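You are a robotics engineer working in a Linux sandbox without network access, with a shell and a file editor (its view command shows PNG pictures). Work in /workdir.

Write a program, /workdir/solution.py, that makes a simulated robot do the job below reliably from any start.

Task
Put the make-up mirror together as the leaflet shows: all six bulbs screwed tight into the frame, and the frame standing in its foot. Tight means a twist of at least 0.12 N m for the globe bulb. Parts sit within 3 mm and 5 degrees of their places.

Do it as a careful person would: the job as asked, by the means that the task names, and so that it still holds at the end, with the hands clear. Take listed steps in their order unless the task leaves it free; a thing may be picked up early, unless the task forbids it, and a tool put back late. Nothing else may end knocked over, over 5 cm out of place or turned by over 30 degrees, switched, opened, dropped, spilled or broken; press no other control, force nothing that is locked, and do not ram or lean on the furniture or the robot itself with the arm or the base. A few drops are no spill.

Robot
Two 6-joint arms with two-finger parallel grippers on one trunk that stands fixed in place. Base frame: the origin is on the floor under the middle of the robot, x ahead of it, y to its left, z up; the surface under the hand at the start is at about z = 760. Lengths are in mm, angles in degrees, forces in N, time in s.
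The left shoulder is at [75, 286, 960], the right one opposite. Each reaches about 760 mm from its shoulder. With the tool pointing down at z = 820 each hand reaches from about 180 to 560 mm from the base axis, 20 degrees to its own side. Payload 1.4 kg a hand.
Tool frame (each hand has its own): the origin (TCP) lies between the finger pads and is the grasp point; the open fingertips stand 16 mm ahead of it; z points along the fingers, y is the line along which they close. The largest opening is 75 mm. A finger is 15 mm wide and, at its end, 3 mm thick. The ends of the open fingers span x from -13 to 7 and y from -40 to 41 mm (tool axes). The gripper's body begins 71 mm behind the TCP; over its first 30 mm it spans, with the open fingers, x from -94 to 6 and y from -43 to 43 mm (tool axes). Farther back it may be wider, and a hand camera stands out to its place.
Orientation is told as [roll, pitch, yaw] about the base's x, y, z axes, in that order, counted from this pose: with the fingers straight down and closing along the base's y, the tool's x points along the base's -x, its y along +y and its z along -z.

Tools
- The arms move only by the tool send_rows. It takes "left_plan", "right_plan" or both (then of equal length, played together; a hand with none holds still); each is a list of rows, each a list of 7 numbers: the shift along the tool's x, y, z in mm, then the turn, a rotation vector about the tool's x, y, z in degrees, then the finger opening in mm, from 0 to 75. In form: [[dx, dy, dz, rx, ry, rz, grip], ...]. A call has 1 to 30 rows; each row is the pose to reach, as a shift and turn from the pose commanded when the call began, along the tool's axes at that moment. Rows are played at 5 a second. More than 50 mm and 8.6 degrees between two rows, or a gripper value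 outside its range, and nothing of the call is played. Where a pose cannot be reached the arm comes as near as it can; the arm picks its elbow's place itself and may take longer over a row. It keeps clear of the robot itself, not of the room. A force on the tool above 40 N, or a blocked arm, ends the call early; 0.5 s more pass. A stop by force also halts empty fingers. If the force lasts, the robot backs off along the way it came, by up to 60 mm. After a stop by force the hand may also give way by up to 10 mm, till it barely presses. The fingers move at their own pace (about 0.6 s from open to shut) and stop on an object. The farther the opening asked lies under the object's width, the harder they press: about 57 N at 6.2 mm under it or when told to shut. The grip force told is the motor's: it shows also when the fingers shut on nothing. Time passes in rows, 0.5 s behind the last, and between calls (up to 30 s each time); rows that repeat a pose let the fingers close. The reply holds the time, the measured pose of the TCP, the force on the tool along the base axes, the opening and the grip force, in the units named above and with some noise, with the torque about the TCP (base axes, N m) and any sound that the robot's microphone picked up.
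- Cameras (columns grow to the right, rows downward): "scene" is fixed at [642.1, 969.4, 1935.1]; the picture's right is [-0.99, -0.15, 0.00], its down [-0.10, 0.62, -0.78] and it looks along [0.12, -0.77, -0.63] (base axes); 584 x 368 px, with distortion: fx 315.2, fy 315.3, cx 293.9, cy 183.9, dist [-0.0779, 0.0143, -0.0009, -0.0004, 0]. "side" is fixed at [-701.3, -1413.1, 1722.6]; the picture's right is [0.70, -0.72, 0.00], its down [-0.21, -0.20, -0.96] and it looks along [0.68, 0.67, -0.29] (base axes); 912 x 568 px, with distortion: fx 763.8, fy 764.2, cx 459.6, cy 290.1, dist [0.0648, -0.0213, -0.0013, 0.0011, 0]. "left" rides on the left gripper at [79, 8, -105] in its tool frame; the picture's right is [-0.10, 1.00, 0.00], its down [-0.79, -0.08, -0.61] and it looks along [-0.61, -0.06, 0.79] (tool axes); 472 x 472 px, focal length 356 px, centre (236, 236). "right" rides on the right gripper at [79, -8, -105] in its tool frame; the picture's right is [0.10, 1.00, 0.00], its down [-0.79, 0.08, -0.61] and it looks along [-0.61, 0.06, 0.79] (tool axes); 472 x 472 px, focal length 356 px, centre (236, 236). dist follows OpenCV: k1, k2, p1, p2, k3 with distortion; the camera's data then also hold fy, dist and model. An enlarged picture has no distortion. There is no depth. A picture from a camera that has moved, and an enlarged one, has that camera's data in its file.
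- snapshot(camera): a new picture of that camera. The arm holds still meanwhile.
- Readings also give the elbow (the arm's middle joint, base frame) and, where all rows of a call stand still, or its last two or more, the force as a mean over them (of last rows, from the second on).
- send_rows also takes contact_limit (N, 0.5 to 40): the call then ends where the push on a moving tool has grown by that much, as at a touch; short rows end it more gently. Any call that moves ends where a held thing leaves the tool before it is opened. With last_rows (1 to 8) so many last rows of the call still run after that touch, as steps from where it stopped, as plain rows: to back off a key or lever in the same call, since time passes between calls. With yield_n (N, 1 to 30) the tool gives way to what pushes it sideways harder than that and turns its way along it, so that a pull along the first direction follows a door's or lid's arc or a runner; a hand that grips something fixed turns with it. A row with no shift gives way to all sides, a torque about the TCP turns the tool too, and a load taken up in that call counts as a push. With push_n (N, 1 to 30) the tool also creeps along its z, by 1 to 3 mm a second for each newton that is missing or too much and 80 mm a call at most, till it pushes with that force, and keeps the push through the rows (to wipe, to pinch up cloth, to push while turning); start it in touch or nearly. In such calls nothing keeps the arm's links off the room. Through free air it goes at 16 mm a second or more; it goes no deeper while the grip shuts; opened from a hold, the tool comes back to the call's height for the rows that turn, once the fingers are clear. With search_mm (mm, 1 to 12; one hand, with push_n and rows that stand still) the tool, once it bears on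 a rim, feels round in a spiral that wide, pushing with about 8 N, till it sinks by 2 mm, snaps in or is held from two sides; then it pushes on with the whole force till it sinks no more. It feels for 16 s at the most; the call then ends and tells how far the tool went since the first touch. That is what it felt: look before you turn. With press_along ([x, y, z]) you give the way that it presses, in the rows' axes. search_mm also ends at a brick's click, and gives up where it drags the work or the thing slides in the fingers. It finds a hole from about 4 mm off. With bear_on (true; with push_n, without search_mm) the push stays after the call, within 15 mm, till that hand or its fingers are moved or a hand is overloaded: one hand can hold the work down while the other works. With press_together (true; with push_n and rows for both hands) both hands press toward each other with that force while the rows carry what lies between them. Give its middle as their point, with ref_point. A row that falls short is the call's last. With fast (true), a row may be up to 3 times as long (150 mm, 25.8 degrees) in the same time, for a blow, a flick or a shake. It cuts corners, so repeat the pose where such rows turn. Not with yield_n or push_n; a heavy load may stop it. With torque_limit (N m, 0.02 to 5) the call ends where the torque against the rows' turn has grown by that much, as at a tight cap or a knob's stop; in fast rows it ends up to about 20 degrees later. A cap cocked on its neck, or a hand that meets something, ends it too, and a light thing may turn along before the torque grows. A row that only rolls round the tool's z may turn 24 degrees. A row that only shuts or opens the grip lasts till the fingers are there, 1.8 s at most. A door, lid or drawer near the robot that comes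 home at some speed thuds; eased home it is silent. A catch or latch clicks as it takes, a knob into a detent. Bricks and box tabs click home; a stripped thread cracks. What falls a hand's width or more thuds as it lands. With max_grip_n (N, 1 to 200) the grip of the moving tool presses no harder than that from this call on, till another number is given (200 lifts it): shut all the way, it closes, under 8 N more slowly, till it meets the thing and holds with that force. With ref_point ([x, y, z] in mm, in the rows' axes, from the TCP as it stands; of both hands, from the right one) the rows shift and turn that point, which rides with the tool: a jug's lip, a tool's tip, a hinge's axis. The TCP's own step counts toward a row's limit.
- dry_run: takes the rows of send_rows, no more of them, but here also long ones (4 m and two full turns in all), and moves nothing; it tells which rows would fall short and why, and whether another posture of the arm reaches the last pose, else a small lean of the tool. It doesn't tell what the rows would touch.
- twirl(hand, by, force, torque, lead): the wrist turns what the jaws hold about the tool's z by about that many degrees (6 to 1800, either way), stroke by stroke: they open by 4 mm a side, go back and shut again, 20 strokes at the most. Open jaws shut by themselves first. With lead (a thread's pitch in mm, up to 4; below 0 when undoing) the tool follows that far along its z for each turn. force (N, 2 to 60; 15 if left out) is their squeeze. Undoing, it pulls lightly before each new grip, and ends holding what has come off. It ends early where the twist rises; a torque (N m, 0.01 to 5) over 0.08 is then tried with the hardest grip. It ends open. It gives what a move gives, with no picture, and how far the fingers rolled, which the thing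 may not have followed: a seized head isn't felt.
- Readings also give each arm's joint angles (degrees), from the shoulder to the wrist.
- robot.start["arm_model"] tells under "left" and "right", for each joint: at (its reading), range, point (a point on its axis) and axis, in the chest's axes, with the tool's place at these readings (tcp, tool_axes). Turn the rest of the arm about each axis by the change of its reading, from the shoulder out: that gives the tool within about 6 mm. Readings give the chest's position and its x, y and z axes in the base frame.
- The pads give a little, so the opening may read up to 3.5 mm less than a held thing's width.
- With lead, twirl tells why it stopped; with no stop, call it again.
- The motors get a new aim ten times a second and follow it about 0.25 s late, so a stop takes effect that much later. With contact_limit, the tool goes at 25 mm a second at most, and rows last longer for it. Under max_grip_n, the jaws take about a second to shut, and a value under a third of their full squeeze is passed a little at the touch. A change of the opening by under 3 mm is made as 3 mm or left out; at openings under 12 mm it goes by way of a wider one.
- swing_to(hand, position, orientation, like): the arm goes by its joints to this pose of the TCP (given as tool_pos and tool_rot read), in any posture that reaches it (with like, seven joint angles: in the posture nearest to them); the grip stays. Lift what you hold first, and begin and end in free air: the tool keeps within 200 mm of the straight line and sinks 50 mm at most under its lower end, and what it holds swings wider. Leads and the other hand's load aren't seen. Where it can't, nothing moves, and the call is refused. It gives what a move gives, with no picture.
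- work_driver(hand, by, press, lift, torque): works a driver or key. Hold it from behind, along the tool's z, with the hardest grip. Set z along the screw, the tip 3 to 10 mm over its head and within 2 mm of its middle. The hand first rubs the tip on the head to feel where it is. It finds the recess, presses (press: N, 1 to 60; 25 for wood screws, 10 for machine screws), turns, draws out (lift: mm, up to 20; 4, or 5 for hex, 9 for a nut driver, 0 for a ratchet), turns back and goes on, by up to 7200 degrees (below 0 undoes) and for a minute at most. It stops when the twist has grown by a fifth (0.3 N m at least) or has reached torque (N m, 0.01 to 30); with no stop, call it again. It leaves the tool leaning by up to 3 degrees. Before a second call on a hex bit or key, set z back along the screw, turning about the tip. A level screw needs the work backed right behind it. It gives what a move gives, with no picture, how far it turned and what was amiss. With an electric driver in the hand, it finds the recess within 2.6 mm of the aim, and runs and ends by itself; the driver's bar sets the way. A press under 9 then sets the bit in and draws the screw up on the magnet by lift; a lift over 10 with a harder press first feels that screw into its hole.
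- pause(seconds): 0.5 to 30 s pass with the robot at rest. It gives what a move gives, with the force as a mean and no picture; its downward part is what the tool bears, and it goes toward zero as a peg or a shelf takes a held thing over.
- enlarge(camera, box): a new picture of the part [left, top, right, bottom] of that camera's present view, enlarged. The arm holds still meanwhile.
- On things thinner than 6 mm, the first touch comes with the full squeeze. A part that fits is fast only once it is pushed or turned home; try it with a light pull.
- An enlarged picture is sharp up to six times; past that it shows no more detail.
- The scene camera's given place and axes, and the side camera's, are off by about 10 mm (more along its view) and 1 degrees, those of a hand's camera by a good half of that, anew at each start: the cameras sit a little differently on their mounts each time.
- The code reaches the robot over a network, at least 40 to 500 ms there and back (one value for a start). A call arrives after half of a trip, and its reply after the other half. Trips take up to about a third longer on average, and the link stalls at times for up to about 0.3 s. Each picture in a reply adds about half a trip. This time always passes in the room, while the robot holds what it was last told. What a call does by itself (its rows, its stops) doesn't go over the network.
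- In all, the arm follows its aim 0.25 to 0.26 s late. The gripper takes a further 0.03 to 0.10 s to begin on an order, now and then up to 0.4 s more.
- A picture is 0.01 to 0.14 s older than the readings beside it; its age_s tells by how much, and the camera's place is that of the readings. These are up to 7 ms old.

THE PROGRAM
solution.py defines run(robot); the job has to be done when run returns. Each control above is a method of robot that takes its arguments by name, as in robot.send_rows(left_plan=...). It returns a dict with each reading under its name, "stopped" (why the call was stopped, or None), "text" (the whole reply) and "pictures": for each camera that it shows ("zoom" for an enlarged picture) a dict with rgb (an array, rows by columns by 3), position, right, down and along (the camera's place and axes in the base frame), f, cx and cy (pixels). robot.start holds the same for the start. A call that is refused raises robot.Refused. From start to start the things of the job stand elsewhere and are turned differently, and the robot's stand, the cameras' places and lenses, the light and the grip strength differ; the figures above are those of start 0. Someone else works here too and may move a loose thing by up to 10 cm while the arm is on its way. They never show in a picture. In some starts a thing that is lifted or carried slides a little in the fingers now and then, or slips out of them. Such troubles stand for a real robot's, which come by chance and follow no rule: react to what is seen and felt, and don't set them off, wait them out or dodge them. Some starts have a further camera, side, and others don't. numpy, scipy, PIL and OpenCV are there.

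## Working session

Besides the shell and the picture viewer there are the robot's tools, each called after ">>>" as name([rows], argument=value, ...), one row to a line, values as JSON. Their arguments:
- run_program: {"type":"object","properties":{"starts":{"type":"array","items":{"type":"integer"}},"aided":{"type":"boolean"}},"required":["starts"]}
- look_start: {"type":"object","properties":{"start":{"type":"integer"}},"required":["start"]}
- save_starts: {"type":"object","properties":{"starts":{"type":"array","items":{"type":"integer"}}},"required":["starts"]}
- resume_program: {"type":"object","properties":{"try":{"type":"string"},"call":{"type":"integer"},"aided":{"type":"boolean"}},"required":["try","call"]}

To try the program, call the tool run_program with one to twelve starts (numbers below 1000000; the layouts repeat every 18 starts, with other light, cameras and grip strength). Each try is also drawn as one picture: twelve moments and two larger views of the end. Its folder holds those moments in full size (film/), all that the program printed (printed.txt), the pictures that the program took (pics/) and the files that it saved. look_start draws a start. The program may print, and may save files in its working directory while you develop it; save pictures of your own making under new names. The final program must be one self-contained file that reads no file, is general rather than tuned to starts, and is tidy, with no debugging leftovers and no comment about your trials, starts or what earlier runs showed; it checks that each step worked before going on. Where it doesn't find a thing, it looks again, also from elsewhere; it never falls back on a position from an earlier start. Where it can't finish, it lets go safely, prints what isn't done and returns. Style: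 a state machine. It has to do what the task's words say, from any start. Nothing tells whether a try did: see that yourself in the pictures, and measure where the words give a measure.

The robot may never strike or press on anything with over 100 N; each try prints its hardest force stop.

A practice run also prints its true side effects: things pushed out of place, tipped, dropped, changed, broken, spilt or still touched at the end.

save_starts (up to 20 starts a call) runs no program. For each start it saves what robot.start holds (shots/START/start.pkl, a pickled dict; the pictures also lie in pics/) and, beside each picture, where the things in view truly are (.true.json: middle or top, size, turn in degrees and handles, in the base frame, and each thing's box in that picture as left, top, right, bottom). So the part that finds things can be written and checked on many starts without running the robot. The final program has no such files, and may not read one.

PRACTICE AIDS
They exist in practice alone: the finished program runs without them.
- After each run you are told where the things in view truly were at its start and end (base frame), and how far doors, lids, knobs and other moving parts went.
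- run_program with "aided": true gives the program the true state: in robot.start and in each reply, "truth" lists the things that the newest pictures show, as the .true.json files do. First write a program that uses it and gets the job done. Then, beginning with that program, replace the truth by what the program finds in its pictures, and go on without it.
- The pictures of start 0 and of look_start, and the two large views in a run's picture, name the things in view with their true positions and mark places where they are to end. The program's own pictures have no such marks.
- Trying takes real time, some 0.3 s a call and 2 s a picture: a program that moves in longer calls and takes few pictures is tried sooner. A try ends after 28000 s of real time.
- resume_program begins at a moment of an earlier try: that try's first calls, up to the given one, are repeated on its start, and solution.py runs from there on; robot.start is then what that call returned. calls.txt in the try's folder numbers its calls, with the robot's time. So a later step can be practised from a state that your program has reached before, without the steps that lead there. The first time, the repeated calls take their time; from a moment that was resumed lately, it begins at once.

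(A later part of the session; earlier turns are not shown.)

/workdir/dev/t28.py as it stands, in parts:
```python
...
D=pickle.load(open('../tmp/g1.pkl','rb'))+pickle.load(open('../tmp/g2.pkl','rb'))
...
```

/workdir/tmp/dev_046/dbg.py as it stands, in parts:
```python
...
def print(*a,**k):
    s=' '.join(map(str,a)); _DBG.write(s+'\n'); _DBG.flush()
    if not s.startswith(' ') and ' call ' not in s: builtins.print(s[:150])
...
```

```bash
cd /workdir/dev && sed -n 295,320p job.py; cat bulb.py
```

```text
    def plan_move(self, solids_for):
        """Whether a bulb that can't be taken for screwing among its solids can be laid better."""
        for self.bulb in sorted(self.loose, key=self.urgency) if self.moves < MOST_MOVES else []:
            self.limit = self.awkwardness(self.bulb, solids_for(self.bulb))
            for self.arm in (self.left, self.right):
                if self.limit >= UNREADY and self.best_move(self.arm, self.bulb, self.limit):
                    return True
        return False

    def move_bulb(self):
        self.moves += 1
        B = self.look_again(self.arm, self.bulb)
        move = self.best_move(self.arm, B, self.limit)
        if move:
            _, grasp, place, release = move
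            self.pick(self.arm, B, grasp)
            self.put_down(self.arm, place, release)
        return self.choose

    def take_frame(self):
        arm = self.right
        self.park(self.left)
        for azimuth in (25, -35):
            self.confirm(arm, self.look_at(arm, self.mark('frame')[:3, 3], 310, azimuth, -62), 'frame')
        arm.grip = 38.0


# ---------------------------------------------------------------- bulbs

NECK, NECK_END, CAP, THREAD_END = 9.4, 22.0, 6.3, 31.0
THREAD = np.array([r * heading(a, 0) + s * Z for r, s in ((6.4, 24), (6.4, 27), (6.4, 30), (3, 34)) for a in range(0, 360, 45)])


def bulb_radius(s):
    """The bulb's radius at a distance s from the globe's middle toward the cap."""
    stem = np.interp(s, [0, NECK_END, NECK_END + 0.01, THREAD_END, CAP_END, CAP_END + 0.01],
                     [NECK, NECK, CAP, CAP, 2.5, 0], left=0)
    return np.maximum(np.sqrt(np.maximum(GLOBE ** 2 - s ** 2, 0)), stem)


def past_bulb(points, rays, along):
    """Which of the rays, followed so far from these points, stay outside a bulb."""
    probe = points[:, None] + rays[:, None] * along[:, None]
    return (np.hypot(probe[..., 0], probe[..., 1]) >= bulb_radius(probe[..., 2])).all(1)


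def bulb_outline(eye):
    """The outline of a bulb, its z toward the cap, as it is seen from eye."""
    def ring(axis, count):
        u = unit(np.cross(axis, eye + [0.01, 0.02, 0] + 9 * np.roll(axis, 1)))
        a = np.arange(count)[:, None] * 2 * np.pi / count
        return np.cos(a) * u + np.sin(a) * np.cross(axis, u)

    distance, across = np.linalg.norm(eye), max(np.hypot(*eye[:2]), 2 * NECK)
    toward, k = unit([*eye[:2] + 1e-6, 0]), GLOBE / np.linalg.norm(eye)
    n = ring(eye / distance, 48) * np.sqrt(1 - k * k) + k * eye / distance
    parts = [(GLOBE * n, n, np.cross(n, eye))]
    for radius, along in ((NECK, np.arange(15.5, 21, 1.0)), (CAP, np.arange(22.5, 31, 1.2))):
        for side in (1, -1):
            n = toward * radius / across + np.cross(Z, toward) * side * np.sqrt(1 - (radius / across) ** 2)
            parts.append((radius * n + np.outer(along, Z), np.tile(n, (len(along), 1)), np.tile(Z, (len(along), 1))))
    for radius, s, count in ((NECK, NECK_END, 28), (CAP, THREAD_END, 18)):
        n = ring(Z, count)
        parts.append((radius * n + s * Z, n + Z, np.cross(Z, n)))
    points, outward, tangents = (np.vstack(a) for a in zip(*parts))
    rays = (points - eye) / np.linalg.norm(points - eye, axis=1, keepdims=True)
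    normals = np.cross(rays, tangents)
    normals *= (np.sign((normals * outward).sum(1)) / (np.linalg.norm(normals, axis=1) + 1e-9))[:, None]
    free = past_bulb(points + 0.5 * normals, rays, np.arange(-45, 45, 0.8))
    tangents = tangents / np.linalg.norm(tangents, axis=1, keepdims=True)
    return Edges(points, points, normals, tangents, 'any', 1).only(free)


def bulb_pose(middle, axis):
    """A pose with its origin in the globe's middle, its z toward the cap and its y level."""
    side = unit(np.cross(Z, unit(axis)) + 1e-9 * Y)
    return pose(np.column_stack([np.cross(side, unit(axis)), side, unit(axis)]), middle)


def fit_bulb(sights, T, reaches=(8, 5, 3, 2), spread=(30, 30, 30, 30), expected=None):
    """Fits a bulb's pose to pairs of a picture and its camera's pose. spread is how far its axis
    (degrees) and its middle's x, y and z (mm) may lie from the expected ones."""
    expected = T if expected is None else expected
    prior = np.diag(1 / np.array([spread[0]] * 2 + list(spread), float) ** 2)
    for reach in reaches:
        rows, offsets, stem, visible = [], [], [], []
        for view, camera in sights:
            model = bulb_outline(apply(inv(T), camera[:3, 3]))
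            C = inv(camera) @ T
            P, uv, n = image_edges(view, model, C)
            offset, found = find_edges(view, model, uv, n, reach)
            shown = view.shows(uv)
            g = (np.column_stack([n, -(n * P[:, :2]).sum(1) / P[:, 2]]) * view.f / P[:, 2:]) @ camera[:3, :3].T
            lever = np.outer(model.front[:, 2] * (model.front[:, 2] > 15.2), T[:3, 2])
            rows.append(np.hstack([np.radians(np.cross(lever, g)), g])[found & shown])
            offsets.append(offset[found & shown])
            stem.append(lever.any(1)[found & shown])
            visible.append(lever.any(1)[shown])
        J, r, stem, visible = np.vstack(rows), *map(np.concatenate, (offsets, stem, visible))
        back = np.concatenate([np.degrees(np.cross(T[:3, 2], expected[:3, 2])), expected[:3, 3] - T[:3, 3]])
        x = np.zeros(6)
        for scale in (1, 0.6, 0.4, 0.3, 0.3):
            w = 1 / (1 + ((r - J @ x) / (scale * reach)) ** 2) ** 2
            x = np.linalg.solve(J.T @ (J * w[:, None]) + prior, J.T @ (w * r) + prior @ back)
        T = moved(T, x)
    good = abs(r - J @ x) < 1.0
    return T, (good & ~stem).sum() / max((~visible).sum(), 16), (good & stem).sum() / max(visible.sum(), 10)


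def roundness(view, middles, count=32):
    """How well the outlines of globes at these places, in the camera's axes, meet edges."""
    distance = np.linalg.norm(middles, axis=1)[:, None, None]
    toward = middles[:, None] / distance
    side = np.cross(toward, Y)
    side /= np.linalg.norm(side, axis=-1, keepdims=True)
    a = np.arange(count)[:, None] * 2 * np.pi / count
    rim = (np.cos(a) * side + np.sin(a) * np.cross(toward, side)) * GLOBE / np.sqrt(1 - (GLOBE / distance) ** 2)
    uv = view.project(middles[:, None] + rim)
    t = np.roll(uv, -1, 1) - np.roll(uv, 1, 1)
    n = t[..., ::-1] * [1, -1] / (np.linalg.norm(t, axis=-1, keepdims=True) + 1e-9)
    shown = view.shows(uv)
    return (view.edginess(uv, n) * shown).sum(1) / np.maximum(shown.sum(1), 0.6 * count)


def find_globe(view, near, across, deep, least=0.5):
    """The middle of the globe within so many mm of a point in the camera's axes, or None."""
    if near[2] < 60:
        return None
    axes = bulb_pose(near, near)[:3, :3]
    for half, count in ((across, int(across * view.f / near[2]) + 3), (near[2] / view.f * 2, 9)):
        s = np.linspace(-half, half, count)
        middles = near + np.stack(np.meshgrid(s, s, np.linspace(-deep, deep, 7)), -1).reshape(-1, 3) @ axes.T
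        score = roundness(view, middles)
        near, deep = middles[score.argmax()], deep / 3
    if score.max() < least:
        return None
    return fit_bulb([(view, pose())], bulb_pose(near, near), (2, 2, 1.5), (0.1, 3, 3, 3))[0][:3, 3]


def find_bulb(view, C, along, across):
    """The globe's middle, in the camera's axes, of a bulb that is seen from its side within so many
    mm along and across the axis of the pose C; or None."""
    P, _, n = image_edges(view, bulb_outline(inv(C)[:3, 3]), C)
    steps = np.array(list(product(np.arange(-along, along, 0.4), np.arange(-across, across, 0.4))))
    shifts = steps @ [C[:3, 2], unit(np.cross(C[:3, 2], C[:3, 3]))]
    uv = view.project(P + shifts[:, None])
    shown = view.shows(uv)
    score = (view.edginess(uv, n) * shown).sum(1) / np.maximum(shown.sum(1), 0.6 * len(P))
    if score.max() < 0.3:
        return None
    return fit_bulb([(view, pose())], shifted(C, shifts[score.argmax()]), (3, 2, 2), (2, 1, 1, 1))[0][:3, 3]


def spot_globes(view, camera, height, allowed):
    """Places at about this height, where allowed, that look like white globes; the roundest first."""
    uv = np.stack(np.meshgrid(*[np.arange(8, n - 8, 2.0) for n in view.size]), -1).reshape(-1, 2)
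    rays = view.ray(uv)
    reach = (height - camera[2, 3]) / np.minimum(rays @ camera[2, :3], -0.01)
    middles = rays * reach[:, None]
    rgb = view.lookup(cv2.GaussianBlur(view.rgb, (0, 0), 4), uv)
    pale = (rgb.min(1) > 0.7 * rgb.max(1)) & (rgb.max(1) > 50)
    middles = middles[pale & view.shows(uv) & (reach < 520) & allowed(apply(camera, middles))]
    score = np.max([roundness(view, middles * k, 24) for k in (0.95, 1.0, 1.06)], 0) if len(middles) else np.zeros(0)
    places = []
    while score.max(initial=0) > 0.38:
        best = middles[score.argmax()]
        score[np.linalg.norm(middles - best, axis=1) < 20] = 0
        if find_globe(view, best, 3, 0.08 * np.linalg.norm(best)) is not None:
            places.append(apply(camera, best))
    return places


def crossing(cameras, middles):
    """The point that the cameras see at these places; their directions count more than the distances."""
    points = [apply(camera, middle) for camera, middle in zip(cameras, middles)]
    rays = [unit(point - camera[:3, 3]) for camera, point in zip(cameras, points)]
    weights = [np.eye(3) - 0.9 * np.outer(ray, ray) for ray in rays]
    return np.linalg.solve(sum(weights), sum(w @ point for w, point in zip(weights, points)))


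def stem_score(sights, T, slack):
    """How well a bulb's outline meets edges, allowing its axis to be so many degrees off, and its
    thread a place of much detail."""
    total = 0.0
    for view, camera in sights:
        C, eye = inv(camera) @ T, apply(inv(T), camera[:3, 3])
        outline = bulb_outline(eye)
        P, uv, n = image_edges(view, outline, C)
        reach = view.f / P[:, 2:] * (0.5 + np.radians(slack) * outline.front[:, 2:] * (outline.front[:, 2:] > 15))
        near = np.max([view.edginess(uv + k * reach * n, n) for k in (-1, -0.5, 0, 0.5, 1)], 0)
        total += ((near - 0.4) * view.shows(uv)).sum()
        uv = view.project(apply(C, THREAD[past_bulb(THREAD, unit(eye)[None], np.arange(1.5, 40))]))
        total += ((view.lookup(view.detail, uv) - 0.5) * view.shows(uv)).sum()
    return total


def find_stem(sights, middle, axes):
    """The pose of the bulb with its globe here and about one of these axes that fits the pictures best."""
    rough = sorted((bulb_pose(middle, axis) for axis in axes), key=lambda T: stem_score(sights, T, 4))[-6:]
    fits = [fit_bulb(sights, T, (5, 3, 2, 2), (6, 0.3, 0.3, 0.3))[0] for T in rough]
    return bulb_pose(middle, max(fits, key=lambda T: stem_score(sights, T, 0))[:3, 2])


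def side_axis(view, camera, near):
    """The axis of a bulb near this pose that is seen from its side. Its lean toward the camera
    shows less well, so half of that is taken from near."""
    sight, axis = unit(near[:3, 3] - camera[:3, 3]), near[:3, 2]
    starts = [moved(near, np.append(turn * sight, (0, 0, 0))) for turn in (0, -8, 8, -16, 16)]
    fits = [fit_bulb([(view, camera)], T, (12, 8, 5, 3, 2), (8, 1, 1, 1)) for T in starts]
    T, _, stem = max(fits, key=lambda fit: fit[2])
    normal = unit(np.cross(T[:3, 2], sight))
    return unit(T[:3, 2] + axis - normal * (normal @ axis)) if stem > 0.45 else axis


ALL_AXES = np.array([heading(azimuth, elevation) for elevation in (-38, -19, 0, 18, 36, 54, 72, 89)
                     for azimuth in np.arange(0, 360, 8 / np.cos(np.radians(elevation)))])
```

```bash
cd /workdir/dev && cat arm.py plan.py
```

```text
# ---------------------------------------------------------------- the arms

FRICTION_LAG = np.array([0.2, 0.5, 0.33, 0.25, 0.25, 0.27])   # degrees by which a moving joint trails its aim
JOINT_PLAY = np.array([0.25, 0.2, 0.25, 0.45, 0.45, 0.5])    # a move this long takes up half of that
CAMERA_PLACE, CAMERA_PITCH = np.array([79.0, 0.0, -105.0]), 37.7
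CLEARANCE = 20.0
ARM_GAP = 36.0                                               # the robot keeps its arms this far apart


class Trouble(Exception):
    """A step did not come off."""


class Link:
    """The robot's controls, and the newest readings."""

    def __init__(self, robot):
        self.robot, self.now = robot, dict(robot.start)

    def call(self, name, **arguments):
        try:
            reply = getattr(self.robot, name)(**arguments)
        except self.robot.Refused as refusal:
            raise Trouble(f'{name} was refused: {refusal}') from None
        self.now.update(reply)
        return reply


class Arm:
    """One arm with its hand camera. Poses are true ones: the errors of the readings and the
    joints' friction are made up for."""

    def __init__(self, link, world, hand):
        self.link, self.world, self.hand = link, world, hand
        self.grip = 75.0                     # the opening last commanded
        self.holds, self.held = None, None   # what the hand holds, and its pose in the tool's axes
        self.eye = None                      # the tool's pose in the camera's axes
        self.barred = []                     # joint readings that the robot would not go to
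        self.forget_aim()

    def forget_aim(self):
        self.aim = self.goal = self.q        # the joint angles last commanded, and those meant
        self.sag = np.zeros(6)
        self.way = np.zeros(6)               # the way in which each joint was last driven

    def reading(self, name):
        return self.link.now[f'{self.hand}_{name}']

    @property
    def told(self):
        return pose(Rotation.from_euler('xyz', self.reading('tool_rot'), degrees=True).as_matrix() @ DOWN,
                    self.reading('tool_pos'))

    @property
    def q(self):
        q = joints(self.hand, self.told)
        return np.delete(self.reading('joint angles'), 2) if q is None else q

    @property
    def tool(self):
        return self.world.tool(self.hand, self.q)

    @property
    def camera(self):
        return self.tool @ inv(self.eye)

    @property
    def opening(self):
        return self.reading('opening')

    @property
    def load(self):
        """Balls that cover what the hand holds, in the tool's axes."""
        return placed(self.held, SHAPES[self.holds]) if self.holds else np.zeros((0, 4))

    def azimuth_to(self, point):
        return bearing(point - SHOULDER[self.hand])[0]

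    def margin(self, T):
        return joint_margin(self.world.readings(self.hand, T))

    def solve(self, T):
        q = self.world.readings(self.hand, T)
        if joint_margin(q) < -1:
            raise Trouble(f'the {self.hand} hand cannot reach {T[:3, 3].round()}')
        return q

    def balls(self, q, opening=None):
        """Balls that cover the arm with its load, or with empty fingers at this opening."""
        hand = np.vstack([hand_balls(round(self.opening)), self.load]) if opening is None else hand_balls(round(opening))
        return np.vstack([placed(self.world.tool(self.hand, q), hand), limb_balls(self.hand, q)])

    def gaps(self, q, solids, opening=None):
        balls = self.balls(q, opening)
        return np.array([solid.gap(balls) for solid in solids])

    def room(self, T, solids, opening=None, margin=5.0):
        """The least gap to the solids at the pose T; negative where the pose is out of easy reach."""
        q = self.world.readings(self.hand, T)
        if joint_margin(q) <= margin or any(abs(q - barred).max() < 8 for barred in self.barred):
            return -99.0
        return self.gaps(q, solids, opening).min()

    def play(self, aims, grip=None, **options):
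        """Commands these joint angles, a row each; raises Trouble where the arm is stopped."""
        self.grip = self.grip if grip is None else float(grip)
        for i in range(0, len(aims), 30):
            origin = inv(links(self.hand, self.aim)[-1])
            steps = [origin @ links(self.hand, q)[-1] for q in aims[i:i + 30]]
            plan = [[*map(float, S[:3, 3]), *map(float, rotvec(S[:3, :3])), self.grip] for S in steps]
            reply = self.link.call('send_rows', **{f'{self.hand}_plan': plan}, **options)
            self.aim = aims[i:i + 30][-1]
            if reply['stopped']:
                self.forget_aim()
                raise Trouble(reply['stopped'])
            if 'short by' in reply['text']:
                self.relax()
                if len(aims) > 1:
                    self.barred.append(aims[-1])
                    raise Trouble(f'the {self.hand} arm fell short')

    def relax(self):
        """Makes the present pose the commanded one."""
        self.forget_aim()
        self.link.call('swing_to', hand=self.hand, position=self.reading('tool_pos'), orientation=self.reading('tool_rot'))

    def follow(self, path, hold=3, touching=False, **options):
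        """Runs through these joint readings, each aim ahead by its joint's friction. In free air
        the arm's present sag is made up for; while touching, the sag found before stays."""
        if not touching:
            self.goal, self.sag = self.q, self.aim - self.q - self.way * FRICTION_LAG
        aims = []
        for q in path:
            self.way = np.clip(self.way + (q - self.goal) / JOINT_PLAY, -1, 1)
            self.goal = q
            aims.append(q + self.sag + self.way * FRICTION_LAG)
        self.play(aims + aims[-1:] * hold, **options)

    def through(self, poses, step=30.0, turn=6.0, touching=False, **options):
        """Moves the TCP along straight lines through these poses."""
        corners = [self.world.tool(self.hand, self.goal if touching else self.q), *poses]
        path = [self.solve(T) for A, B in zip(corners, corners[1:]) for T in between(A, B, step, turn)]
        self.follow(path, touching=touching, **options)

    def line(self, T, step=30.0, turn=6.0, **options):
        self.through([T], step, turn, **options)

    def evenly(self, a, b, step, turn):
        """Joint readings from a to b, with all joints turning evenly."""
        poses = [links(self.hand, q)[-1] for q in np.linspace(a, b, 7)]
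        d = np.array([difference(A, B) for A, B in zip(poses[1:], poses)])
        n = int(6.3 * max(np.linalg.norm(d[:, 3:], axis=1).max() / step, np.linalg.norm(d[:, :3], axis=1).max() / turn)) + 1
        return list(np.linspace(a, b, n + 1)[1:])

    def travel(self, T, solids, step=32.0, turn=6.5):
        """Moves to the pose T by a way that keeps clear of the solids."""
        a, b = self.q, self.solve(T)
        need = np.minimum(CLEARANCE, np.minimum(self.gaps(a, solids), self.gaps(b, solids)) - 3)

        def clear(q):
            return (self.gaps(q, solids) >= need).all()

        def passable(p, q):
            return all(map(clear, self.evenly(p, q, 14, 5)))

        route = [b]
        if not passable(a, b):
            ends = [links(self.hand, q)[-1] for q in np.linspace(a, b, 5)]
            asides = product(ends, (0, -60, -140), (0, 60, 140, 240))
            stops = [joints(self.hand, shifted(E, (back, 0, up))) for E, back, up in asides if back or up]
            route = shortest_route(np.array([a, *[q for q in stops if joint_margin(q) > 4 and clear(q)], b]), passable)
            if route is None:
                raise Trouble(f'the {self.hand} arm finds no free way')
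        self.follow([q for p, r in zip([a, *route], route) for q in self.evenly(p, r, step, turn)])
        self.world.drift(self.hand, 0.15)

    def settle(self, T, point=(0, 0, 0), within=0.8, tries=5):
        """Corrects until a point of the tool is where the pose T puts it."""
        for _ in range(tries):
            if (np.linalg.norm(apply(T, point) - apply(self.tool, point)) < within
                    and np.linalg.norm(difference(T, self.tool)[:3]) < 1.5):
                return
            self.follow(list(self.q + np.outer((0.25, 0.5, 0.7), self.solve(T) - self.q)), hold=2)

    def shut(self, force):
        self.play([self.aim], 0, max_grip_n=force)

    def open(self, opening):
        self.holds = None
        self.play([self.aim], opening)
        self.relax()

    def viewpoints(self, target, azimuth, elevation, distance, aside):
        """Tool poses from which the camera shows the target so many degrees aside of the fingers,
        those that are nearest to the wished line of sight first."""
        level = np.cos(np.radians(elevation))
        changes = sorted(product(range(-60, 61, 10), range(-32, 33, 8), (1, 1.15, 0.85, 1.35), range(-50, 51, 25)),
                         key=lambda c: (c[0] * (0.2 + level)) ** 2 + c[1] ** 2 + (90 * c[2] - 90) ** 2 + (0.4 * c[3]) ** 2)
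        for turn, rise, stretch, spin in changes:
            sight = heading(azimuth + turn, elevation + rise)
            R = rot(sight, spin) @ tilted(azimuth + turn, 90 + elevation + rise - CAMERA_PITCH + aside)
            yield pose(R, target - sight * distance * stretch - R @ CAMERA_PLACE)

    def view(self):
        view = View(self.link.call('snapshot', camera=self.hand)['pictures'][self.hand])
        if self.eye is None:
            self.eye = fit_fingers(view, self.opening, inv(view.told) @ self.told).C
        self.hide_hand(view, self.eye)
        return view

    def zoom(self, view, point, size):
        """An enlarged picture of a square, size mm wide, round a point that the view shows."""
        P = apply(inv(self.camera), point)
        half = int(np.clip(view.f * size / P[2] / 2, 40, 200))
        middle = np.clip(view.project(P), half, view.size - half).astype(int)
        box = [int(edge) for edge in (*(middle - half), *(middle + half))]
        enlarged = View(self.link.call('enlarge', camera=self.hand, box=box)['pictures']['zoom'])
        self.hide_hand(enlarged, self.eye)
        return enlarged

    def hide_hand(self, view, C, sides=(1, -1)):
        """Marks where this hand, at the pose C in a camera's axes, covers that camera's picture."""
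        for side in sides:
            finger = (FINGER + [0, self.opening / 2, 0]) * [1, side, 1]
            view.hide(apply(C, finger[:6]))
            view.hide(apply(C, finger[[0, 3, 4, 5, 6, 7]]))
        view.hide(apply(C, [[x, y, z] for x in (-94, 4) for y in (-70, 70) for z in (-62, -75)]))


# ---------------------------------------------------------------- choosing grasps

HELD = np.array([-3.0, 0.0, 7.0])     # where a globe sits between the fingers
SLANT = 28.0                          # degrees between the fingers and the axis of a bulb that is screwed
BULB_OPENING, ROLL_OPENING = 46.0, 54.0
APPROACH = pose(p=(0, 0, -55))
HOLES = [(x, y, TRAY_TOP + 15) for x in (35, -35) for y in (-65, 0, 65)]   # globes that rest on the tray's holes
HANDOVER = [(x, y, GLOBE) for x in (-85, -35) for y in (85, 30, -25)]
UNREADY = 50.0
IN_THE_SLOT = np.array([0, 0, -137.0])   # the point of the frame about which it rocks


def slanted(slant=SLANT):
    """The pose, in the tool's axes, of a bulb that is held for screwing."""
    return pose(rot(Y, -slant), HELD)


def grasp_room(arm, T, solids):
    """The least gap on the way into the grasp T and up out of it."""
    room = arm.room(T, solids, BULB_OPENING) if T[2, 2] < -0.4 else -99.0
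    for way, spare in ((T @ pose(p=-15 * Z), 0), (T @ APPROACH, 6), (shifted(T, 50 * Z), 6)):
        if room > -9:
            room = min(room, arm.room(way, solids, BULB_OPENING) - spare)
    return room


def screwing_grasp(arm, B, solids):
    """A tool pose that takes the bulb as it has to be held for screwing, or None."""
    for gap, slant, spin in product((0, -3), (SLANT, 32, 24, 36), (0, -20, 20, -45, 45, -90, 90, -135, 135, 180)):
        T = B @ pose(rot(Z, spin)) @ inv(slanted(slant))
        if grasp_room(arm, T, solids) > gap:
            return T
    return None


def any_grasps(arm, B, solids):
    """Pairs of a rating and a tool pose that takes the bulb by its globe, the best first."""
    grasps = []
    for yaw, tilt, lean, deep in product(range(-135, 136, 15), (-15, 0, 15, 30, 45), (0, -25, 25), (7, 11)):
        R = tilted(yaw, tilt) @ rot(X, lean)
        skew = abs(R[:, 1] @ B[:3, 2])
        if skew < 0.55:
            T = pose(R, B[:3, 3] - R @ (-2, 0, deep))
            room = grasp_room(arm, T, solids)
            if room > -8:
                grasps.append((min(room, 4) - abs(tilt - 15) / 40 - abs(lean) / 20 - 3 * skew - (deep - 7) / 2, T))
    return sorted(grasps, key=lambda grasp: -grasp[0])


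def setting_down(arm, held, B, solids):
    """The most upright tool pose that gives the held bulb the pose B and keeps clear, or None."""
    poses = sorted((B @ pose(rot(Z, spin)) @ inv(held) for spin in range(0, 360, 20)), key=lambda T: T[2, 2])
    return next((T for T in poses[:3] if grasp_room(arm, T, solids) > 0), None)


class Planner(Bench):
    """Chooses how the bulbs are laid out, and how the left hand turns them."""

    def finished(self):
        """The furniture, and the mirror as it will stand."""
        return self.furniture() + self.mirror(self.mark('foot') @ STANDING, range(len(SOCKETS)))

    def awkwardness(self, B, solids):
        """Under UNREADY where a bulb lies out of the way and can be taken for screwing."""
        azimuth, elevation = bearing(B[:3, 2])
        cost = abs(azimuth + 10) / 15 + abs(elevation + 16) / 10 + np.linalg.norm(B[:3, 3] - self.mark('tray')[:3, 3]) / 40
        aside = abs(apply(inv(self.mark('foot')), B[:3, 3])[1]) > 155
        return cost if aside and screwing_grasp(self.left, B, solids) is not None else cost + UNREADY

    def resting_places(self, but=None):
        """Pairs of an awkwardness and a free pose for a bulb, the least awkward first."""
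        others, places = self.strays(but), []
        solids, near = self.finished() + others, self.mirror() + others
        middles = [*apply(self.mark('tray'), HOLES), *apply(self.board, HANDOVER)]
        for middle, azimuth, elevation in product(middles, range(-100, 81, 15), (-16, 18)):
            B = bulb_pose(middle, heading(azimuth, elevation))
            if all(solid.gap(placed(B, BULB_BALLS)) > 9 for solid in near):
                astray = [moved(B, np.array([0, 0, turn, 0, 0, 0])) for turn in (-9, 9)]
                places.append((max(self.awkwardness(each, solids) for each in astray), B))
        return sorted(places, key=lambda place: place[0])

    def best_move(self, arm, B, limit):
        """A rating, grasp, place and release for laying a bulb less awkwardly than limit; or None."""
        solids = self.furniture() + self.mirror() + self.strays(B)
        grasps = any_grasps(arm, B, solids)
        places = [place for place in self.resting_places(B) if place[0] < limit - 1] if grasps else []
        moves = []
        for rating, T in grasps[:40]:
            if moves and rating < max(move[0] for move in moves):
                break
            for cost, place in places:
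                release = setting_down(arm, inv(T) @ B, place, solids)
                if release is not None:
                    moves.append((rating - 0.3 * min(cost, 12) - 6 * (1 + release[2, 2]), T, place, release))
                    break
        return max(moves, key=lambda move: move[0], default=None)

    def urgency(self, B):
        """Low for a bulb that is hemmed in by the tray or the foot, but not by other bulbs."""
        globe = np.array([[*B[:3, 3], GLOBE]])
        fixed, movable = ([solid.gap(globe) for solid in solids] for solids in (self.furniture()[-1:] + self.mirror(), self.strays(B)))
        return min(30, *fixed) - 1.5 * min([25, *movable])

    def leaning(self, lean):
        """The frame's pose when it is tipped back in its slot by so many degrees."""
        return self.mark('frame') @ pose(rot(Y, lean), IN_THE_SLOT) @ pose(p=-IN_THE_SLOT)

    def on_axis(self, socket, out, lean=0):
        """The point on a socket's axis so far out of its mouth."""
        return apply(self.leaning(lean), SOCKETS[socket] - out * X)

    def facing(self, point, roll, held, lean=0):
        """The tool's pose that has the held bulb's globe at the point, and its axis square to the frame."""
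        axis = held[:3, 2]
        across = unit(Y - axis * axis[1])
        return (pose(self.leaning(lean)[:3, :3] @ rot(X, roll) @ rot(Y, 90), point)
                @ inv(pose(np.column_stack([np.cross(across, axis), across, axis]), held[:3, 3])))

    def stroke_range(self, socket, held):
        """The rolls about a socket's axis between which the left hand turns a bulb."""
        solids = self.furniture() + self.mirror(fitted=self.fitted - {socket}) + self.strays()

        def free(roll):
            for out in (18, 45):
                T = self.facing(self.on_axis(socket, out), roll, held)
                q = self.world.readings('left', T)
                if self.left.room(T, solids, ROLL_OPENING) < 2 or q[4] > 156 or q[2] < 36:
                    return False
            return True

        rolls = {roll for roll in range(-85, 61, 5) if free(roll)}
        for span in range(85, 29, -5):
            starts = [roll for roll in rolls if rolls >= set(range(roll, roll + span + 1, 5))]
            if starts:
                start = min(starts, key=lambda roll: abs(roll + 70))
                return start, start + span
        raise Trouble('the left hand has no room to turn the bulb')
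```

```bash
cd /workdir/dev && cat lib.py; echo ------; cat t37.py; echo ------; cat t28.py; echo -----; cat dbg.py dbg2.py; cat mk.sh lg.sh res.sh; ls ../runs | tail -20
```

```text
import json,glob,pickle,time,sys
for f in('kin','vis','bulb','space','world','arm','bench'): exec(open(f'/workdir/dev/{f}.py').read())
import os
if os.path.exists('/workdir/dev/job.py'): exec(open('/workdir/dev/plan.py').read()); exec(open('/workdir/dev/job.py').read())
np.set_printoptions(precision=2,suppress=True,linewidth=200)
def rundir(r):
    r=str(r); return glob.glob(f'/workdir/runs/{int(r.split("_")[0]):03d}_start{r.split("_")[1] if "_" in r else "*"}')[0]
def load(f):
    d=json.load(open(f[:-4]+'.json')); d['rgb']=cv2.imread(f)[:,:,::-1]; return View(d)
def logof(r): return pickle.load(open(rundir(r)+'/log.pkl','rb'))
def pics(r):
    d=rundir(r); L=logof(r)
    f=sorted([x for x in glob.glob(d+'/pics/*.png') if '/000_' not in x],key=lambda x:int(x.split('/')[-1].split('_')[0]))
    S=[(i+1,e) for i,e in enumerate(L) if e['call'] in('snapshot','enlarge')]
    return {i:(x,e) for x,(i,e) in zip(f[-len(S):],S)}
def cams(r): return pickle.load(open(rundir(r)+'/cams.pkl','rb'))
def draw(v,M,C,k=2,im=None):
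    if im is None: im=cv2.resize(v.rgb.astype(np.uint8)[:,:,::-1],None,fx=k,fy=k,interpolation=cv2.INTER_CUBIC)
    _,uv,n=image_edges(v,M,C); off,ok=find_edges(v,M,uv,n,2); ok&=abs(off)<1.2
    for p,o,s in zip(uv,ok,v.shows(uv)): cv2.circle(im,tuple(np.clip((p*k+(k-1)/2)*8,-1e5,1e5).astype(int)),10,(0,255,0) if o else (0,0,255) if s else (255,0,0),-1,cv2.LINE_AA,3)
    return im
def drawb(v,cam,T,k=2,im=None): return draw(v,bulb_outline(apply(inv(T),cam[:3,3])),inv(cam)@T,k,im)
from sheet import sheet
def tile(ims,cols,size=None,f='/workdir/tmp/a.png'):
    size=size or ims[0].shape[1]; ims=[cv2.resize(i,(size,size*i.shape[0]//i.shape[1]),interpolation=cv2.INTER_AREA) for i in ims]
    ims+=[ims[0]*0]*(-len(ims)%cols); cv2.imwrite(f,np.vstack([np.hstack(ims[i:i+cols]) for i in range(0,len(ims),cols)]))
class FakeRobot:
    def __init__(s,e): s.start=e
def bench(r,tag='end',at=-1):
    b=Bench(FakeRobot(logof(r)[at])); d=pickle.load(open(rundir(r)+f'/state_{tag}.pkl','rb'))
    for k,o in(('bench',b),('world',b.world),('left',b.left),('right',b.right)): vars(o).update(d[k])
    b.saved=d; return b
def sight(r,i,P=None,C=None):
    P=P or pics(r); C=C or cams(r); c=C[max(k for k in C if k<=i)]; v=load(P[i][0])
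    for side in (1,-1):
        finger=(FINGER+[0,c['opening']/2,0])*[1,side,1]; v.hide(apply(c['eye'],finger[:6])); v.hide(apply(c['eye'],finger[[0,3,4,5,6,7]]))
    v.hide(apply(c['eye'],[[x,y,z] for x in(-94,4) for y in(-70,70) for z in(-62,-75)]))
    return v,c['camera']
def job(r,tag,at=None):
    L=logof(r); b=Job(FakeRobot(L[-1] if at is None else L[at-1])); d=pickle.load(open(rundir(r)+f'/state_{tag}.pkl','rb'))
    for k,o in(('bench',b),('world',b.world),('left',b.left),('right',b.right)): vars(o).update(d[k])
    b.L=L; return b
def up(im): return im[::-1,::-1].copy()
class Done(BaseException): pass
class Replay:
    """Gives back the logged replies of a run."""
    class Refused(Exception): pass
    def __init__(s,r,at,stop=None):
        s.L,s.P,s.i,s.stop=logof(r),pics(r),at,stop; s.start=s.L[at-1]
    def __getattr__(s,name):
        def f(**k):
            if s.i==s.stop or s.i>=len(s.L): raise Done()
            e=dict(s.L[s.i]); s.i+=1
            if e['call']!=name: print('replay differs at',s.i,name,e['call']); raise Done()
            if s.i in s.P:
                fn=s.P[s.i][0]; d=json.load(open(fn[:-4]+'.json')); d['rgb']=cv2.imread(fn)[:,:,::-1].copy()
                e['pictures']={'zoom' if name=='enlarge' else k['camera']:d}
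            return e
        return f
def replay(r,at,stop=None):
    d=pickle.load(open(rundir(r)+f'/state_{at}.pkl','rb')); b=Job(Replay(r,at,stop))
    for k,o in(('bench',b),('world',b.world),('left',b.left),('right',b.right)): vars(o).update(d[k])
    b.arm=b.arm and getattr(b,b.arm); b.state=getattr(b,d['state']); return b
def caught(f):
    """Runs f; returns the locals of the frames at a Trouble, by function name."""
    try: f()
    except (Trouble,Done) as e:
        print('->',type(e).__name__,e); t=e.__traceback__; out={}
        while t: out[t.tb_frame.f_code.co_name]=t.tb_frame.f_locals; t=t.tb_next
        print(list(out)); return out
import warnings; warnings.simplefilter('ignore')
def replay(r,at,stop=None,base=0):
    d=pickle.load(open(rundir(r)+f'/state_{at}.pkl','rb')); b=Job(Replay(r,at-base,stop and stop-base))
    for k,o in(('bench',b),('world',b.world),('left',b.left),('right',b.right)): vars(o).update(d[k])
    b.arm=b.arm and getattr(b,b.arm); b.state=getattr(b,d['state']); return b
def states(r,name):
    import re
    return [int(m) for m in re.findall(r'^'+name+r' call (\d+)',open(rundir(r)+'/dbg.txt').read(),re.M)]
------
from lib import *
r=sys.argv[1]; base=int(sys.argv[3]) if len(sys.argv)>3 else 0
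j=replay(r,int(sys.argv[2]),base=base); o=caught(j.state); l=o['see_bulb']; i=j.link.robot.i; P=pics(r); arm=j.left
zoom=l['zoom']; C=inv(j.right.camera)@arm.tool@arm.held
im=drawb(zoom,pose(),C); uv=np.stack(np.meshgrid(np.arange(472),np.arange(472)),-1).astype(float)
sh=cv2.resize(zoom.shows(uv).astype(np.uint8),None,fx=2,fy=2); im[sh==0,0]=200
tile([up(im),up(drawb(l['view'],arm.camera,arm.tool@arm.held)),up(cv2.imread(P[i-1][0]))],3,560); print(arm.held[:3,3],arm.opening)
------
from lib import *
D=pickle.load(open('../tmp/g1.pkl','rb'))+pickle.load(open('../tmp/g2.pkl','rb'))
def view_of(e):
    v=load(e['file']); v.hidden=np.unpackbits(e['hidden'])[:v.hidden.size].reshape(v.hidden.shape); return v
if __name__=='__main__':
    from collections import Counter
    print(Counter((tuple(e['names'][:2]),e['result'] is None) for e in D))
    e=[e for e in D if e['names'][0]=='depth'][0]; v=view_of(e); print(v.size,v.f,e['near'])
-----


# ======== debugging layer (not part of the final program)
import pickle, time
np.set_printoptions(precision=2,suppress=True,linewidth=200)
LOG=[]
import builtins
_DBG=open('dbg.txt','w'); _TAIL=[]
def print(*a,**k):
    s=' '.join(map(str,a)); _DBG.write(s+'\n'); _DBG.flush()
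    if not s.startswith(' ') and ' call ' not in s: builtins.print(s[:150])
_call=Link.call
def _logcall(s,name,**kw):
    r=_call(s,name,**kw)
    e={k:v for k,v in s.now.items() if k not in('pictures','arm_model')}; e.update(call=name,kw=kw); LOG.append(e)
    extra=[l for l in r['text'].split('\n') if not l.startswith(('time_s','left_','right_','chest','left joints','right joints','truth','head pan'))]
    if r['stopped'] or (extra and name not in('snapshot','enlarge')): print('  #',len(LOG),name,'STOP' if r['stopped'] else '',' | '.join(extra)[:300])
    return r
Link.call=_logcall
CAMS={}
_view=Arm.view
def _logview(a):
    v=_view(a); CAMS[len(LOG)]=dict(hand=a.hand,camera=a.camera,eye=a.eye,opening=a.opening,q=a.q); return v
Arm.view=_logview
_observe=World.observe
def _logobs(w,hand,q,eye,name,fit,gate=6.0):
    before=difference(w.tool(hand,q)@inv(eye)@fit.C,w.mark(name))
    d=_observe(w,hand,q,eye,name,fit,gate)
    if VERBOSE or d>4: print(f'  obs #{len(LOG)} {hand} {name} share {fit.share:.2f} n {fit.count} d {d:.1f}{" REJECTED" if d>=gate else ""} off',before,'res',difference(w.tool(hand,q)@inv(eye)@fit.C,w.mark(name))[3:])
    return d
World.observe=_logobs
VERBOSE=False
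def show(a,tag='',T=None):
    print(f"{tag} #{len(LOG)} t={a.link.now['time_s']} {a.hand}",a.tool[:3,3],'' if T is None else difference(a.tool,T),'lag',a.aim-a.q,'F',a.reading('ft_force'),'M',a.reading('moment'),'open',a.opening,a.reading('grasp_force'))
def truth(b,tag='',key='pink'):
    print(tag,[(t['name'][-5:],t['centre'],t['yaw'],t['tilt']) for t in b.link.now.get('truth',[]) if key in t['name'] or ('bulb' in t['name'] and t['centre'][2]>830)])
def _plain(o): return {k:v for k,v in vars(o).items() if not isinstance(v,(Link,World,Arm,Bench)) and not callable(v)}
def keep(b,tag,**k):
    d=dict(bench=_plain(b),world=_plain(b.world),left=_plain(b.left),right=_plain(b.right),**k)
    pickle.dump(d,open(f'state_{tag}.pkl','wb')); print('KEEP',tag,'call',len(LOG)+globals().get('BASE',0))
def restore(b,d):
    for k,o in(('bench',b),('world',b.world),('left',b.left),('right',b.right)): vars(o).update(d[k])
def dump():
    pickle.dump(LOG,open('log.pkl','wb')); pickle.dump(CAMS,open('cams.pkl','wb'))

# ---- debugging of the job
def _wrap(cls,name,after=None):
    f=getattr(cls,name)
    def g(s,*a,**k):
        r=f(s,*a,**k)
        if after: after(s,r,*a,**k)
        return r
    g.__name__=name; setattr(cls,name,g)
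def _b(j,B): return '(%d,%d,%d %d/%d)'%(*apply(inv(j.board),B[:3,3]).round(),*bearing(B[:3,2]).round())
def _p(*a): print(' ',f'#{len(LOG)}',*a)
_wrap(Job,'scan',lambda j,r:_p('scan',*[_b(j,B) for B in j.loose]))
_wrap(Job,'look_again',lambda j,r,arm,B:_p(arm.hand,'again',_b(j,B),_b(j,r)))
_wrap(Job,'pick',lambda j,r,arm,B,T:_p('picked',arm.held[:3,3],'meant',apply(inv(T),B[:3,3]),'open',arm.opening,'z',T[:3,2],'axis',arm.held[:3,2]))
_wrap(Job,'put_down',lambda j,r,arm,pl,T:_p('put',_b(j,pl),'tilt %d'%np.degrees(np.arccos(-T[2,2]))))
_wrap(Job,'check_frame_hold',lambda j,r:_p('frame hold',difference(COLLAR_GRASP@j.right.held@COLLAR,COLLAR),j.right.opening))
_wrap(Job,'see_tongue',lambda j,r,f:_p('tongue',difference(r@TONGUE_CORNER,pose(None,(5.4,-25,32))),'F',j.right.reading('ft_force')))
_wrap(Job,'check_standing',lambda j,r:_p('standing',difference(j.mark('frame'),j.mark('foot')@STANDING)))
_wrap(Job,'watch',lambda j,r,k,h:_p('watch',k,bearing(j.on_axis(k,20)-j.right.camera[:3,3]),round(np.linalg.norm(j.on_axis(k,20)-j.right.camera[:3,3])),j.stroke_range(k,h)))
_wrap(Job,'roll_shift',lambda j,r,k,a,b:_p('shift',r))
_wrap(Job,'see_bulb',lambda j,r,k,with_axis=0:_p('bulb',r[:3,3]-SOCKETS[k],'tip',(apply(r,34*Z)-SOCKETS[k])[1:],'hold',j.left.held[:3,3],'slant %.1f side %.1f'%(np.degrees(np.arctan2(-j.left.held[0,2],j.left.held[2,2])),np.degrees(j.left.held[1,2]))))
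_wrap(Job,'line_up',lambda j,r,k,roll,with_axis=0:_p('lined up, error',r))
def _stays(f):
    def g(j,k):
        m=j.match; fits=[]
        j.match=lambda *a,**kw:(fits.append(m(*a,**kw)),fits[-1])[1]
        try: r=f(j,k)
        finally: del j.match
        _p('stays',r,SOCKETS[k]-apply(inv(fits[1].C)@j.left.eye,j.left.held[:3,3]),'frame came',(j.on_axis(k,0)-apply(j.right.camera@fits[0].C,SOCKETS[k]))[0].round(1)); return r
    return g
Job.stays_in=_stays(Job.stays_in)
_wrap(Job,'depth',lambda j,r,k:_p('depth %.1f'%r))
_wrap(Job,'screw',lambda j,r:_p('twists',np.array(j.twists[j.socket])))
def _plainjob(j):
    d=_plain(j); d['arm']=j.arm and j.arm.hand; return d
def keepjob(j,state):
    n=len(LOG)+globals().get('BASE',0)
    pickle.dump(dict(bench=_plainjob(j),world=_plain(j.world),left=_plain(j.left),right=_plain(j.right),state=state,call=n),open(f'state_{n}.pkl','wb')); return n
def _state(name):
    f=getattr(Job,name)
    def g(j):
        if name!='choose': print(name,'call',keepjob(j,name),'t',j.link.now['time_s'],'cpu %d'%time.process_time())
        return f(j)
    g.__name__=name; setattr(Job,name,g)
for _n in('survey','choose','move_bulb','take_frame','stand_frame','fetch','start_bulb','try_bulb','screw','check','recover','give_up','undo'):
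    if hasattr(Job,_n): _state(_n)
def run(robot):
    global BASE
    j=Job(robot); state='survey'
    if 'STATE' in globals() and robot.start['time_s']>1:
        restore(j,STATE); j.arm=j.arm and getattr(j,j.arm); state=STATE['state']; BASE=STATE['call']; j.troubles=TROUBLES if 'TROUBLES' in globals() else 0
        if 'PATCH' in globals(): PATCH(j)
    try: j.run(getattr(j,state))
    except SystemExit: pass
    finally: keepjob(j,'recover'); dump()
#!/bin/bash
cd /workdir/dev; cat kin.py vis.py bulb.py space.py world.py arm.py bench.py plan.py job.py "$@" > ../solution.py; python3 -m py_compile ../solution.py
#!/bin/bash
# lg.sh RUN_START from to : condensed log between calls
d=$(ls -d /workdir/runs/$(printf %03d ${1%_*})_start${1#*_}); awk -v a=${2:-0} -v b=${3:-99999} '/ call [0-9]+ t/{c=$3} c>=a&&c<=b' $d/dbg.txt | grep -v '  obs ' | sed 's/ hold \[[^]]*\]//' | cut -c1-${4:-170} | awk '/depth/{printf "%s ",$3; next} {print}'
#!/bin/bash
cd /workdir/dev; python3 - "$@" <<'P'
import sys,glob,base64
d=glob.glob(f'/workdir/runs/{int(sys.argv[1].split("_")[0]):03d}_start{sys.argv[1].split("_")[1] if "_" in sys.argv[1] else "*"}')[0]
open('st.py','w').write('import base64,pickle\nSTATE=pickle.loads(base64.b64decode(%r))\n'%base64.b64encode(open(f'{d}/state_{sys.argv[2]}.pkl','rb').read()))
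P
038_start2
039_start18
039_start19
039_start21
039_start22
040_start18
041_start18
042_start18
043_start0
044_start22
045_start22
046_start20
046_start23
046_start24
046_start25
046_start36
046_start37
047_start25
048_start25
049_start25
```

```bash
cd /workdir/dev && cat > t38.py <<'E'
from t28 import *
from collections import Counter
print(Counter((tuple(e['names'][:3]),e['result'] is None) for e in D))
print(D[0].keys())
E
python3 t38.py; ./lg.sh 49_25 0 99999 200 | grep -n "picked\|put \|not\|again" | head -40; grep -h "picked" ../runs/046*/dbg.txt | awk '{print $0}' | sed 's/ meant.*//' | cut -c1-60 | head -70
```

```text
Counter({(('globe', 'screw', '<module>'), False): 773, (('depth', 'screw', '<module>'), False): 233, (('globe', 'check_hold', 'see_bulb'), False): 161, (('see_bulb', 'line_up', 'start_bulb'), False): 94, (('see_bulb', 'feel_in', 'start_bulb'), False): 65, (('globe', 'check_hold', 'roll_shift'), False): 63, (('depth', 'screw', '<module>'), True): 6, (('see_bulb', 'feel_in', 'start_bulb'), True): 1, (('globe', 'screw', '<module>'), True): 1, (('see_bulb', 'line_up', 'start_bulb'), True): 1})
dict_keys(['run', 'i', 'names', 'near', 'across', 'deep', 'result', 'file', 'hidden'])
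2:  #5 left again (-38,297,32 -11/-14) (-34,296,33 -13/-15)
3:  #15 picked [-3.56 -0.71  9.94] meant [-3. -0.  7.] open 32.2 z [ 0.62 -0.14 -0.77] axis [-0.59 -0.    0.81]
16:  #171 left again (-35,166,32 -7/-14) (-34,166,34 -10/-15)
17:  #181 picked [-7.88 -1.21 15.5 ] meant [-3. -0.  7.] open 31.9 z [ 0.67 -0.11 -0.74] axis [-0.53 -0.    0.85]
21:start_bulb: the bulb is not to be seen before its socket
23:  #210 left again (-35,165,33 -10/-16) (-51,169,35 -10/-18)
24:  #210 put (-35,165,33 -10/-16) tilt 42
29:  #245 left again (-51,169,35 -10/-19) (-51,168,34 -10/-19)
30:  #255 picked [-6.95 -0.87 13.61] meant [-3. -0.  7.] open 32.0 z [ 0.62 -0.11 -0.77] axis [-0.53 -0.    0.85]
43:  #410 left again (33,165,32 -4/-16) (34,166,33 -3/-16)
44:  #420 picked [-1.83 -0.37  5.94] meant [-3. -0.  7.] open 32.2 z [ 0.72 -0.04 -0.69] axis [-0.47 -0.    0.88]
57:  #608 left again (36,229,33 -10/-15) (34,231,33 -10/-16)
58:  #617 picked [-1.32 -0.24  7.17] meant [-3. -0.  7.] open 32.0 z [ 0.71 -0.12 -0.69] axis [-0.47 -0.    0.88]
80:  #803 left again (37,296,32 -11/-16) (35,296,33 -13/-16)
81:  #813 picked [-3.09 -0.14  6.13] meant [-3. -0.  7.] open 32.1 z [ 0.7  -0.16 -0.69] axis [-0.47 -0.    0.88]
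  #62 picked [-4.36 -0.39  9.3 ]
  #87 picked [-3.04 -0.08  5.12]
  #114 picked [-4.16  0.07  9.16]
  #139 picked [-2.35 -0.13  6.67]
  #216 picked [-1.28 -0.2   4.97]
  #396 picked [-5.04 -0.1   4.07]
  #574 picked [-0.61 -0.21  6.79]
  #64 picked [-7.36 -0.22 11.87]
  #89 picked [-2.46 -0.52  8.07]
  #115 picked [-1.85 -0.05  6.45]
  #138 picked [-0.45 -0.19  7.42]
  #165 picked [-7.11 -0.12  6.13]
  #250 picked [-4.03 -0.13  4.65]
  #440 picked [-2.37  0.01  4.87]
  #667 picked [-2.   -0.04  4.44]
  #751 picked [-4.11 -0.05  8.12]
  #775 picked [-1.27 -0.16  7.36]
  #974 picked [-2.69 -0.24  8.63]
  #1140 picked [-2.72 -0.19  6.5 ]
  #1316 picked [-5.02 -0.01  8.33]
  #64 picked [-1.57  0.13 11.82]
  #91 picked [-7.58  0.   10.39]
  #116 picked [-5.03 -0.1  10.25]
  #141 picked [-3.91 -0.07  9.08]
  #243 picked [-1.43 -0.1   7.74]
  #656 picked [-3.44 -0.37  7.2 ]
  #60 picked [-2.69 -2.11 12.79]
  #85 picked [-3.54 -0.54  9.54]
  #110 picked [-5.48 -0.21  7.38]
  #136 picked [-4.08 -0.07 15.34]
  #160 picked [-2.57 -0.13 10.34]
  #186 picked [-3.47 -0.57  7.27]
  #265 picked [-1.4   0.02  5.88]
  #435 picked [-6.77 -0.05  7.1 ]
  #613 picked [-9.06 -0.52  7.33]
  #636 picked [-2.92 -0.19  6.03]
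  #803 picked [-0.05 -0.26  5.92]
  #1383 picked [-1.37 -0.32  6.97]
  #1589 picked [-1.95 -0.24  5.19]
  #1785 picked [ 0.43 -0.23  3.53]
  #60 picked [ 2.39 -0.18  4.62]
  #87 picked [-3.24 -0.04  6.97]
  #111 picked [-5.38 -0.6   7.36]
  #134 picked [-5.22 -0.02  7.42]
  #161 picked [-2.73 -0.01  5.2 ]
  #235 picked [-5.42 -0.06  8.3 ]
  #462 picked [-6.19 -0.09  7.58]
  #626 picked [-3.19  0.12  3.91]
  #785 picked [-3.48 -0.12  6.86]
  #857 picked [-1.81 -0.15  6.54]
  #1012 picked [-3.41  0.03  6.94]
  #1184 picked [1.86 0.13 2.11]
  #1372 picked [ 0.1  -0.14  5.94]
  #62 picked [ 1.02 -0.07  7.68]
  #85 picked [-3.47 -0.19 10.04]
  #109 picked [-3.49 -0.04  4.8 ]
  #137 picked [-3.07 -0.2   7.74]
  #164 picked [-5.05  0.13 17.32]
  #189 picked [-5.61  0.65  9.69]
  #215 picked [-1.45 -0.2   5.39]
  #293 picked [ 3.08 -0.15 -0.01]
  #459 picked [-4.79 -0.12  9.45]
  #597 picked [-5.77 -0.18  6.26]
  #747 picked [ 0.66 -0.41  2.61]
  #982 picked [-2.16 -0.27  5.91]
  #1008 picked [-1.28 -0.23  5.62]
  #1188 picked [-2.15 -0.25  2.68]
```

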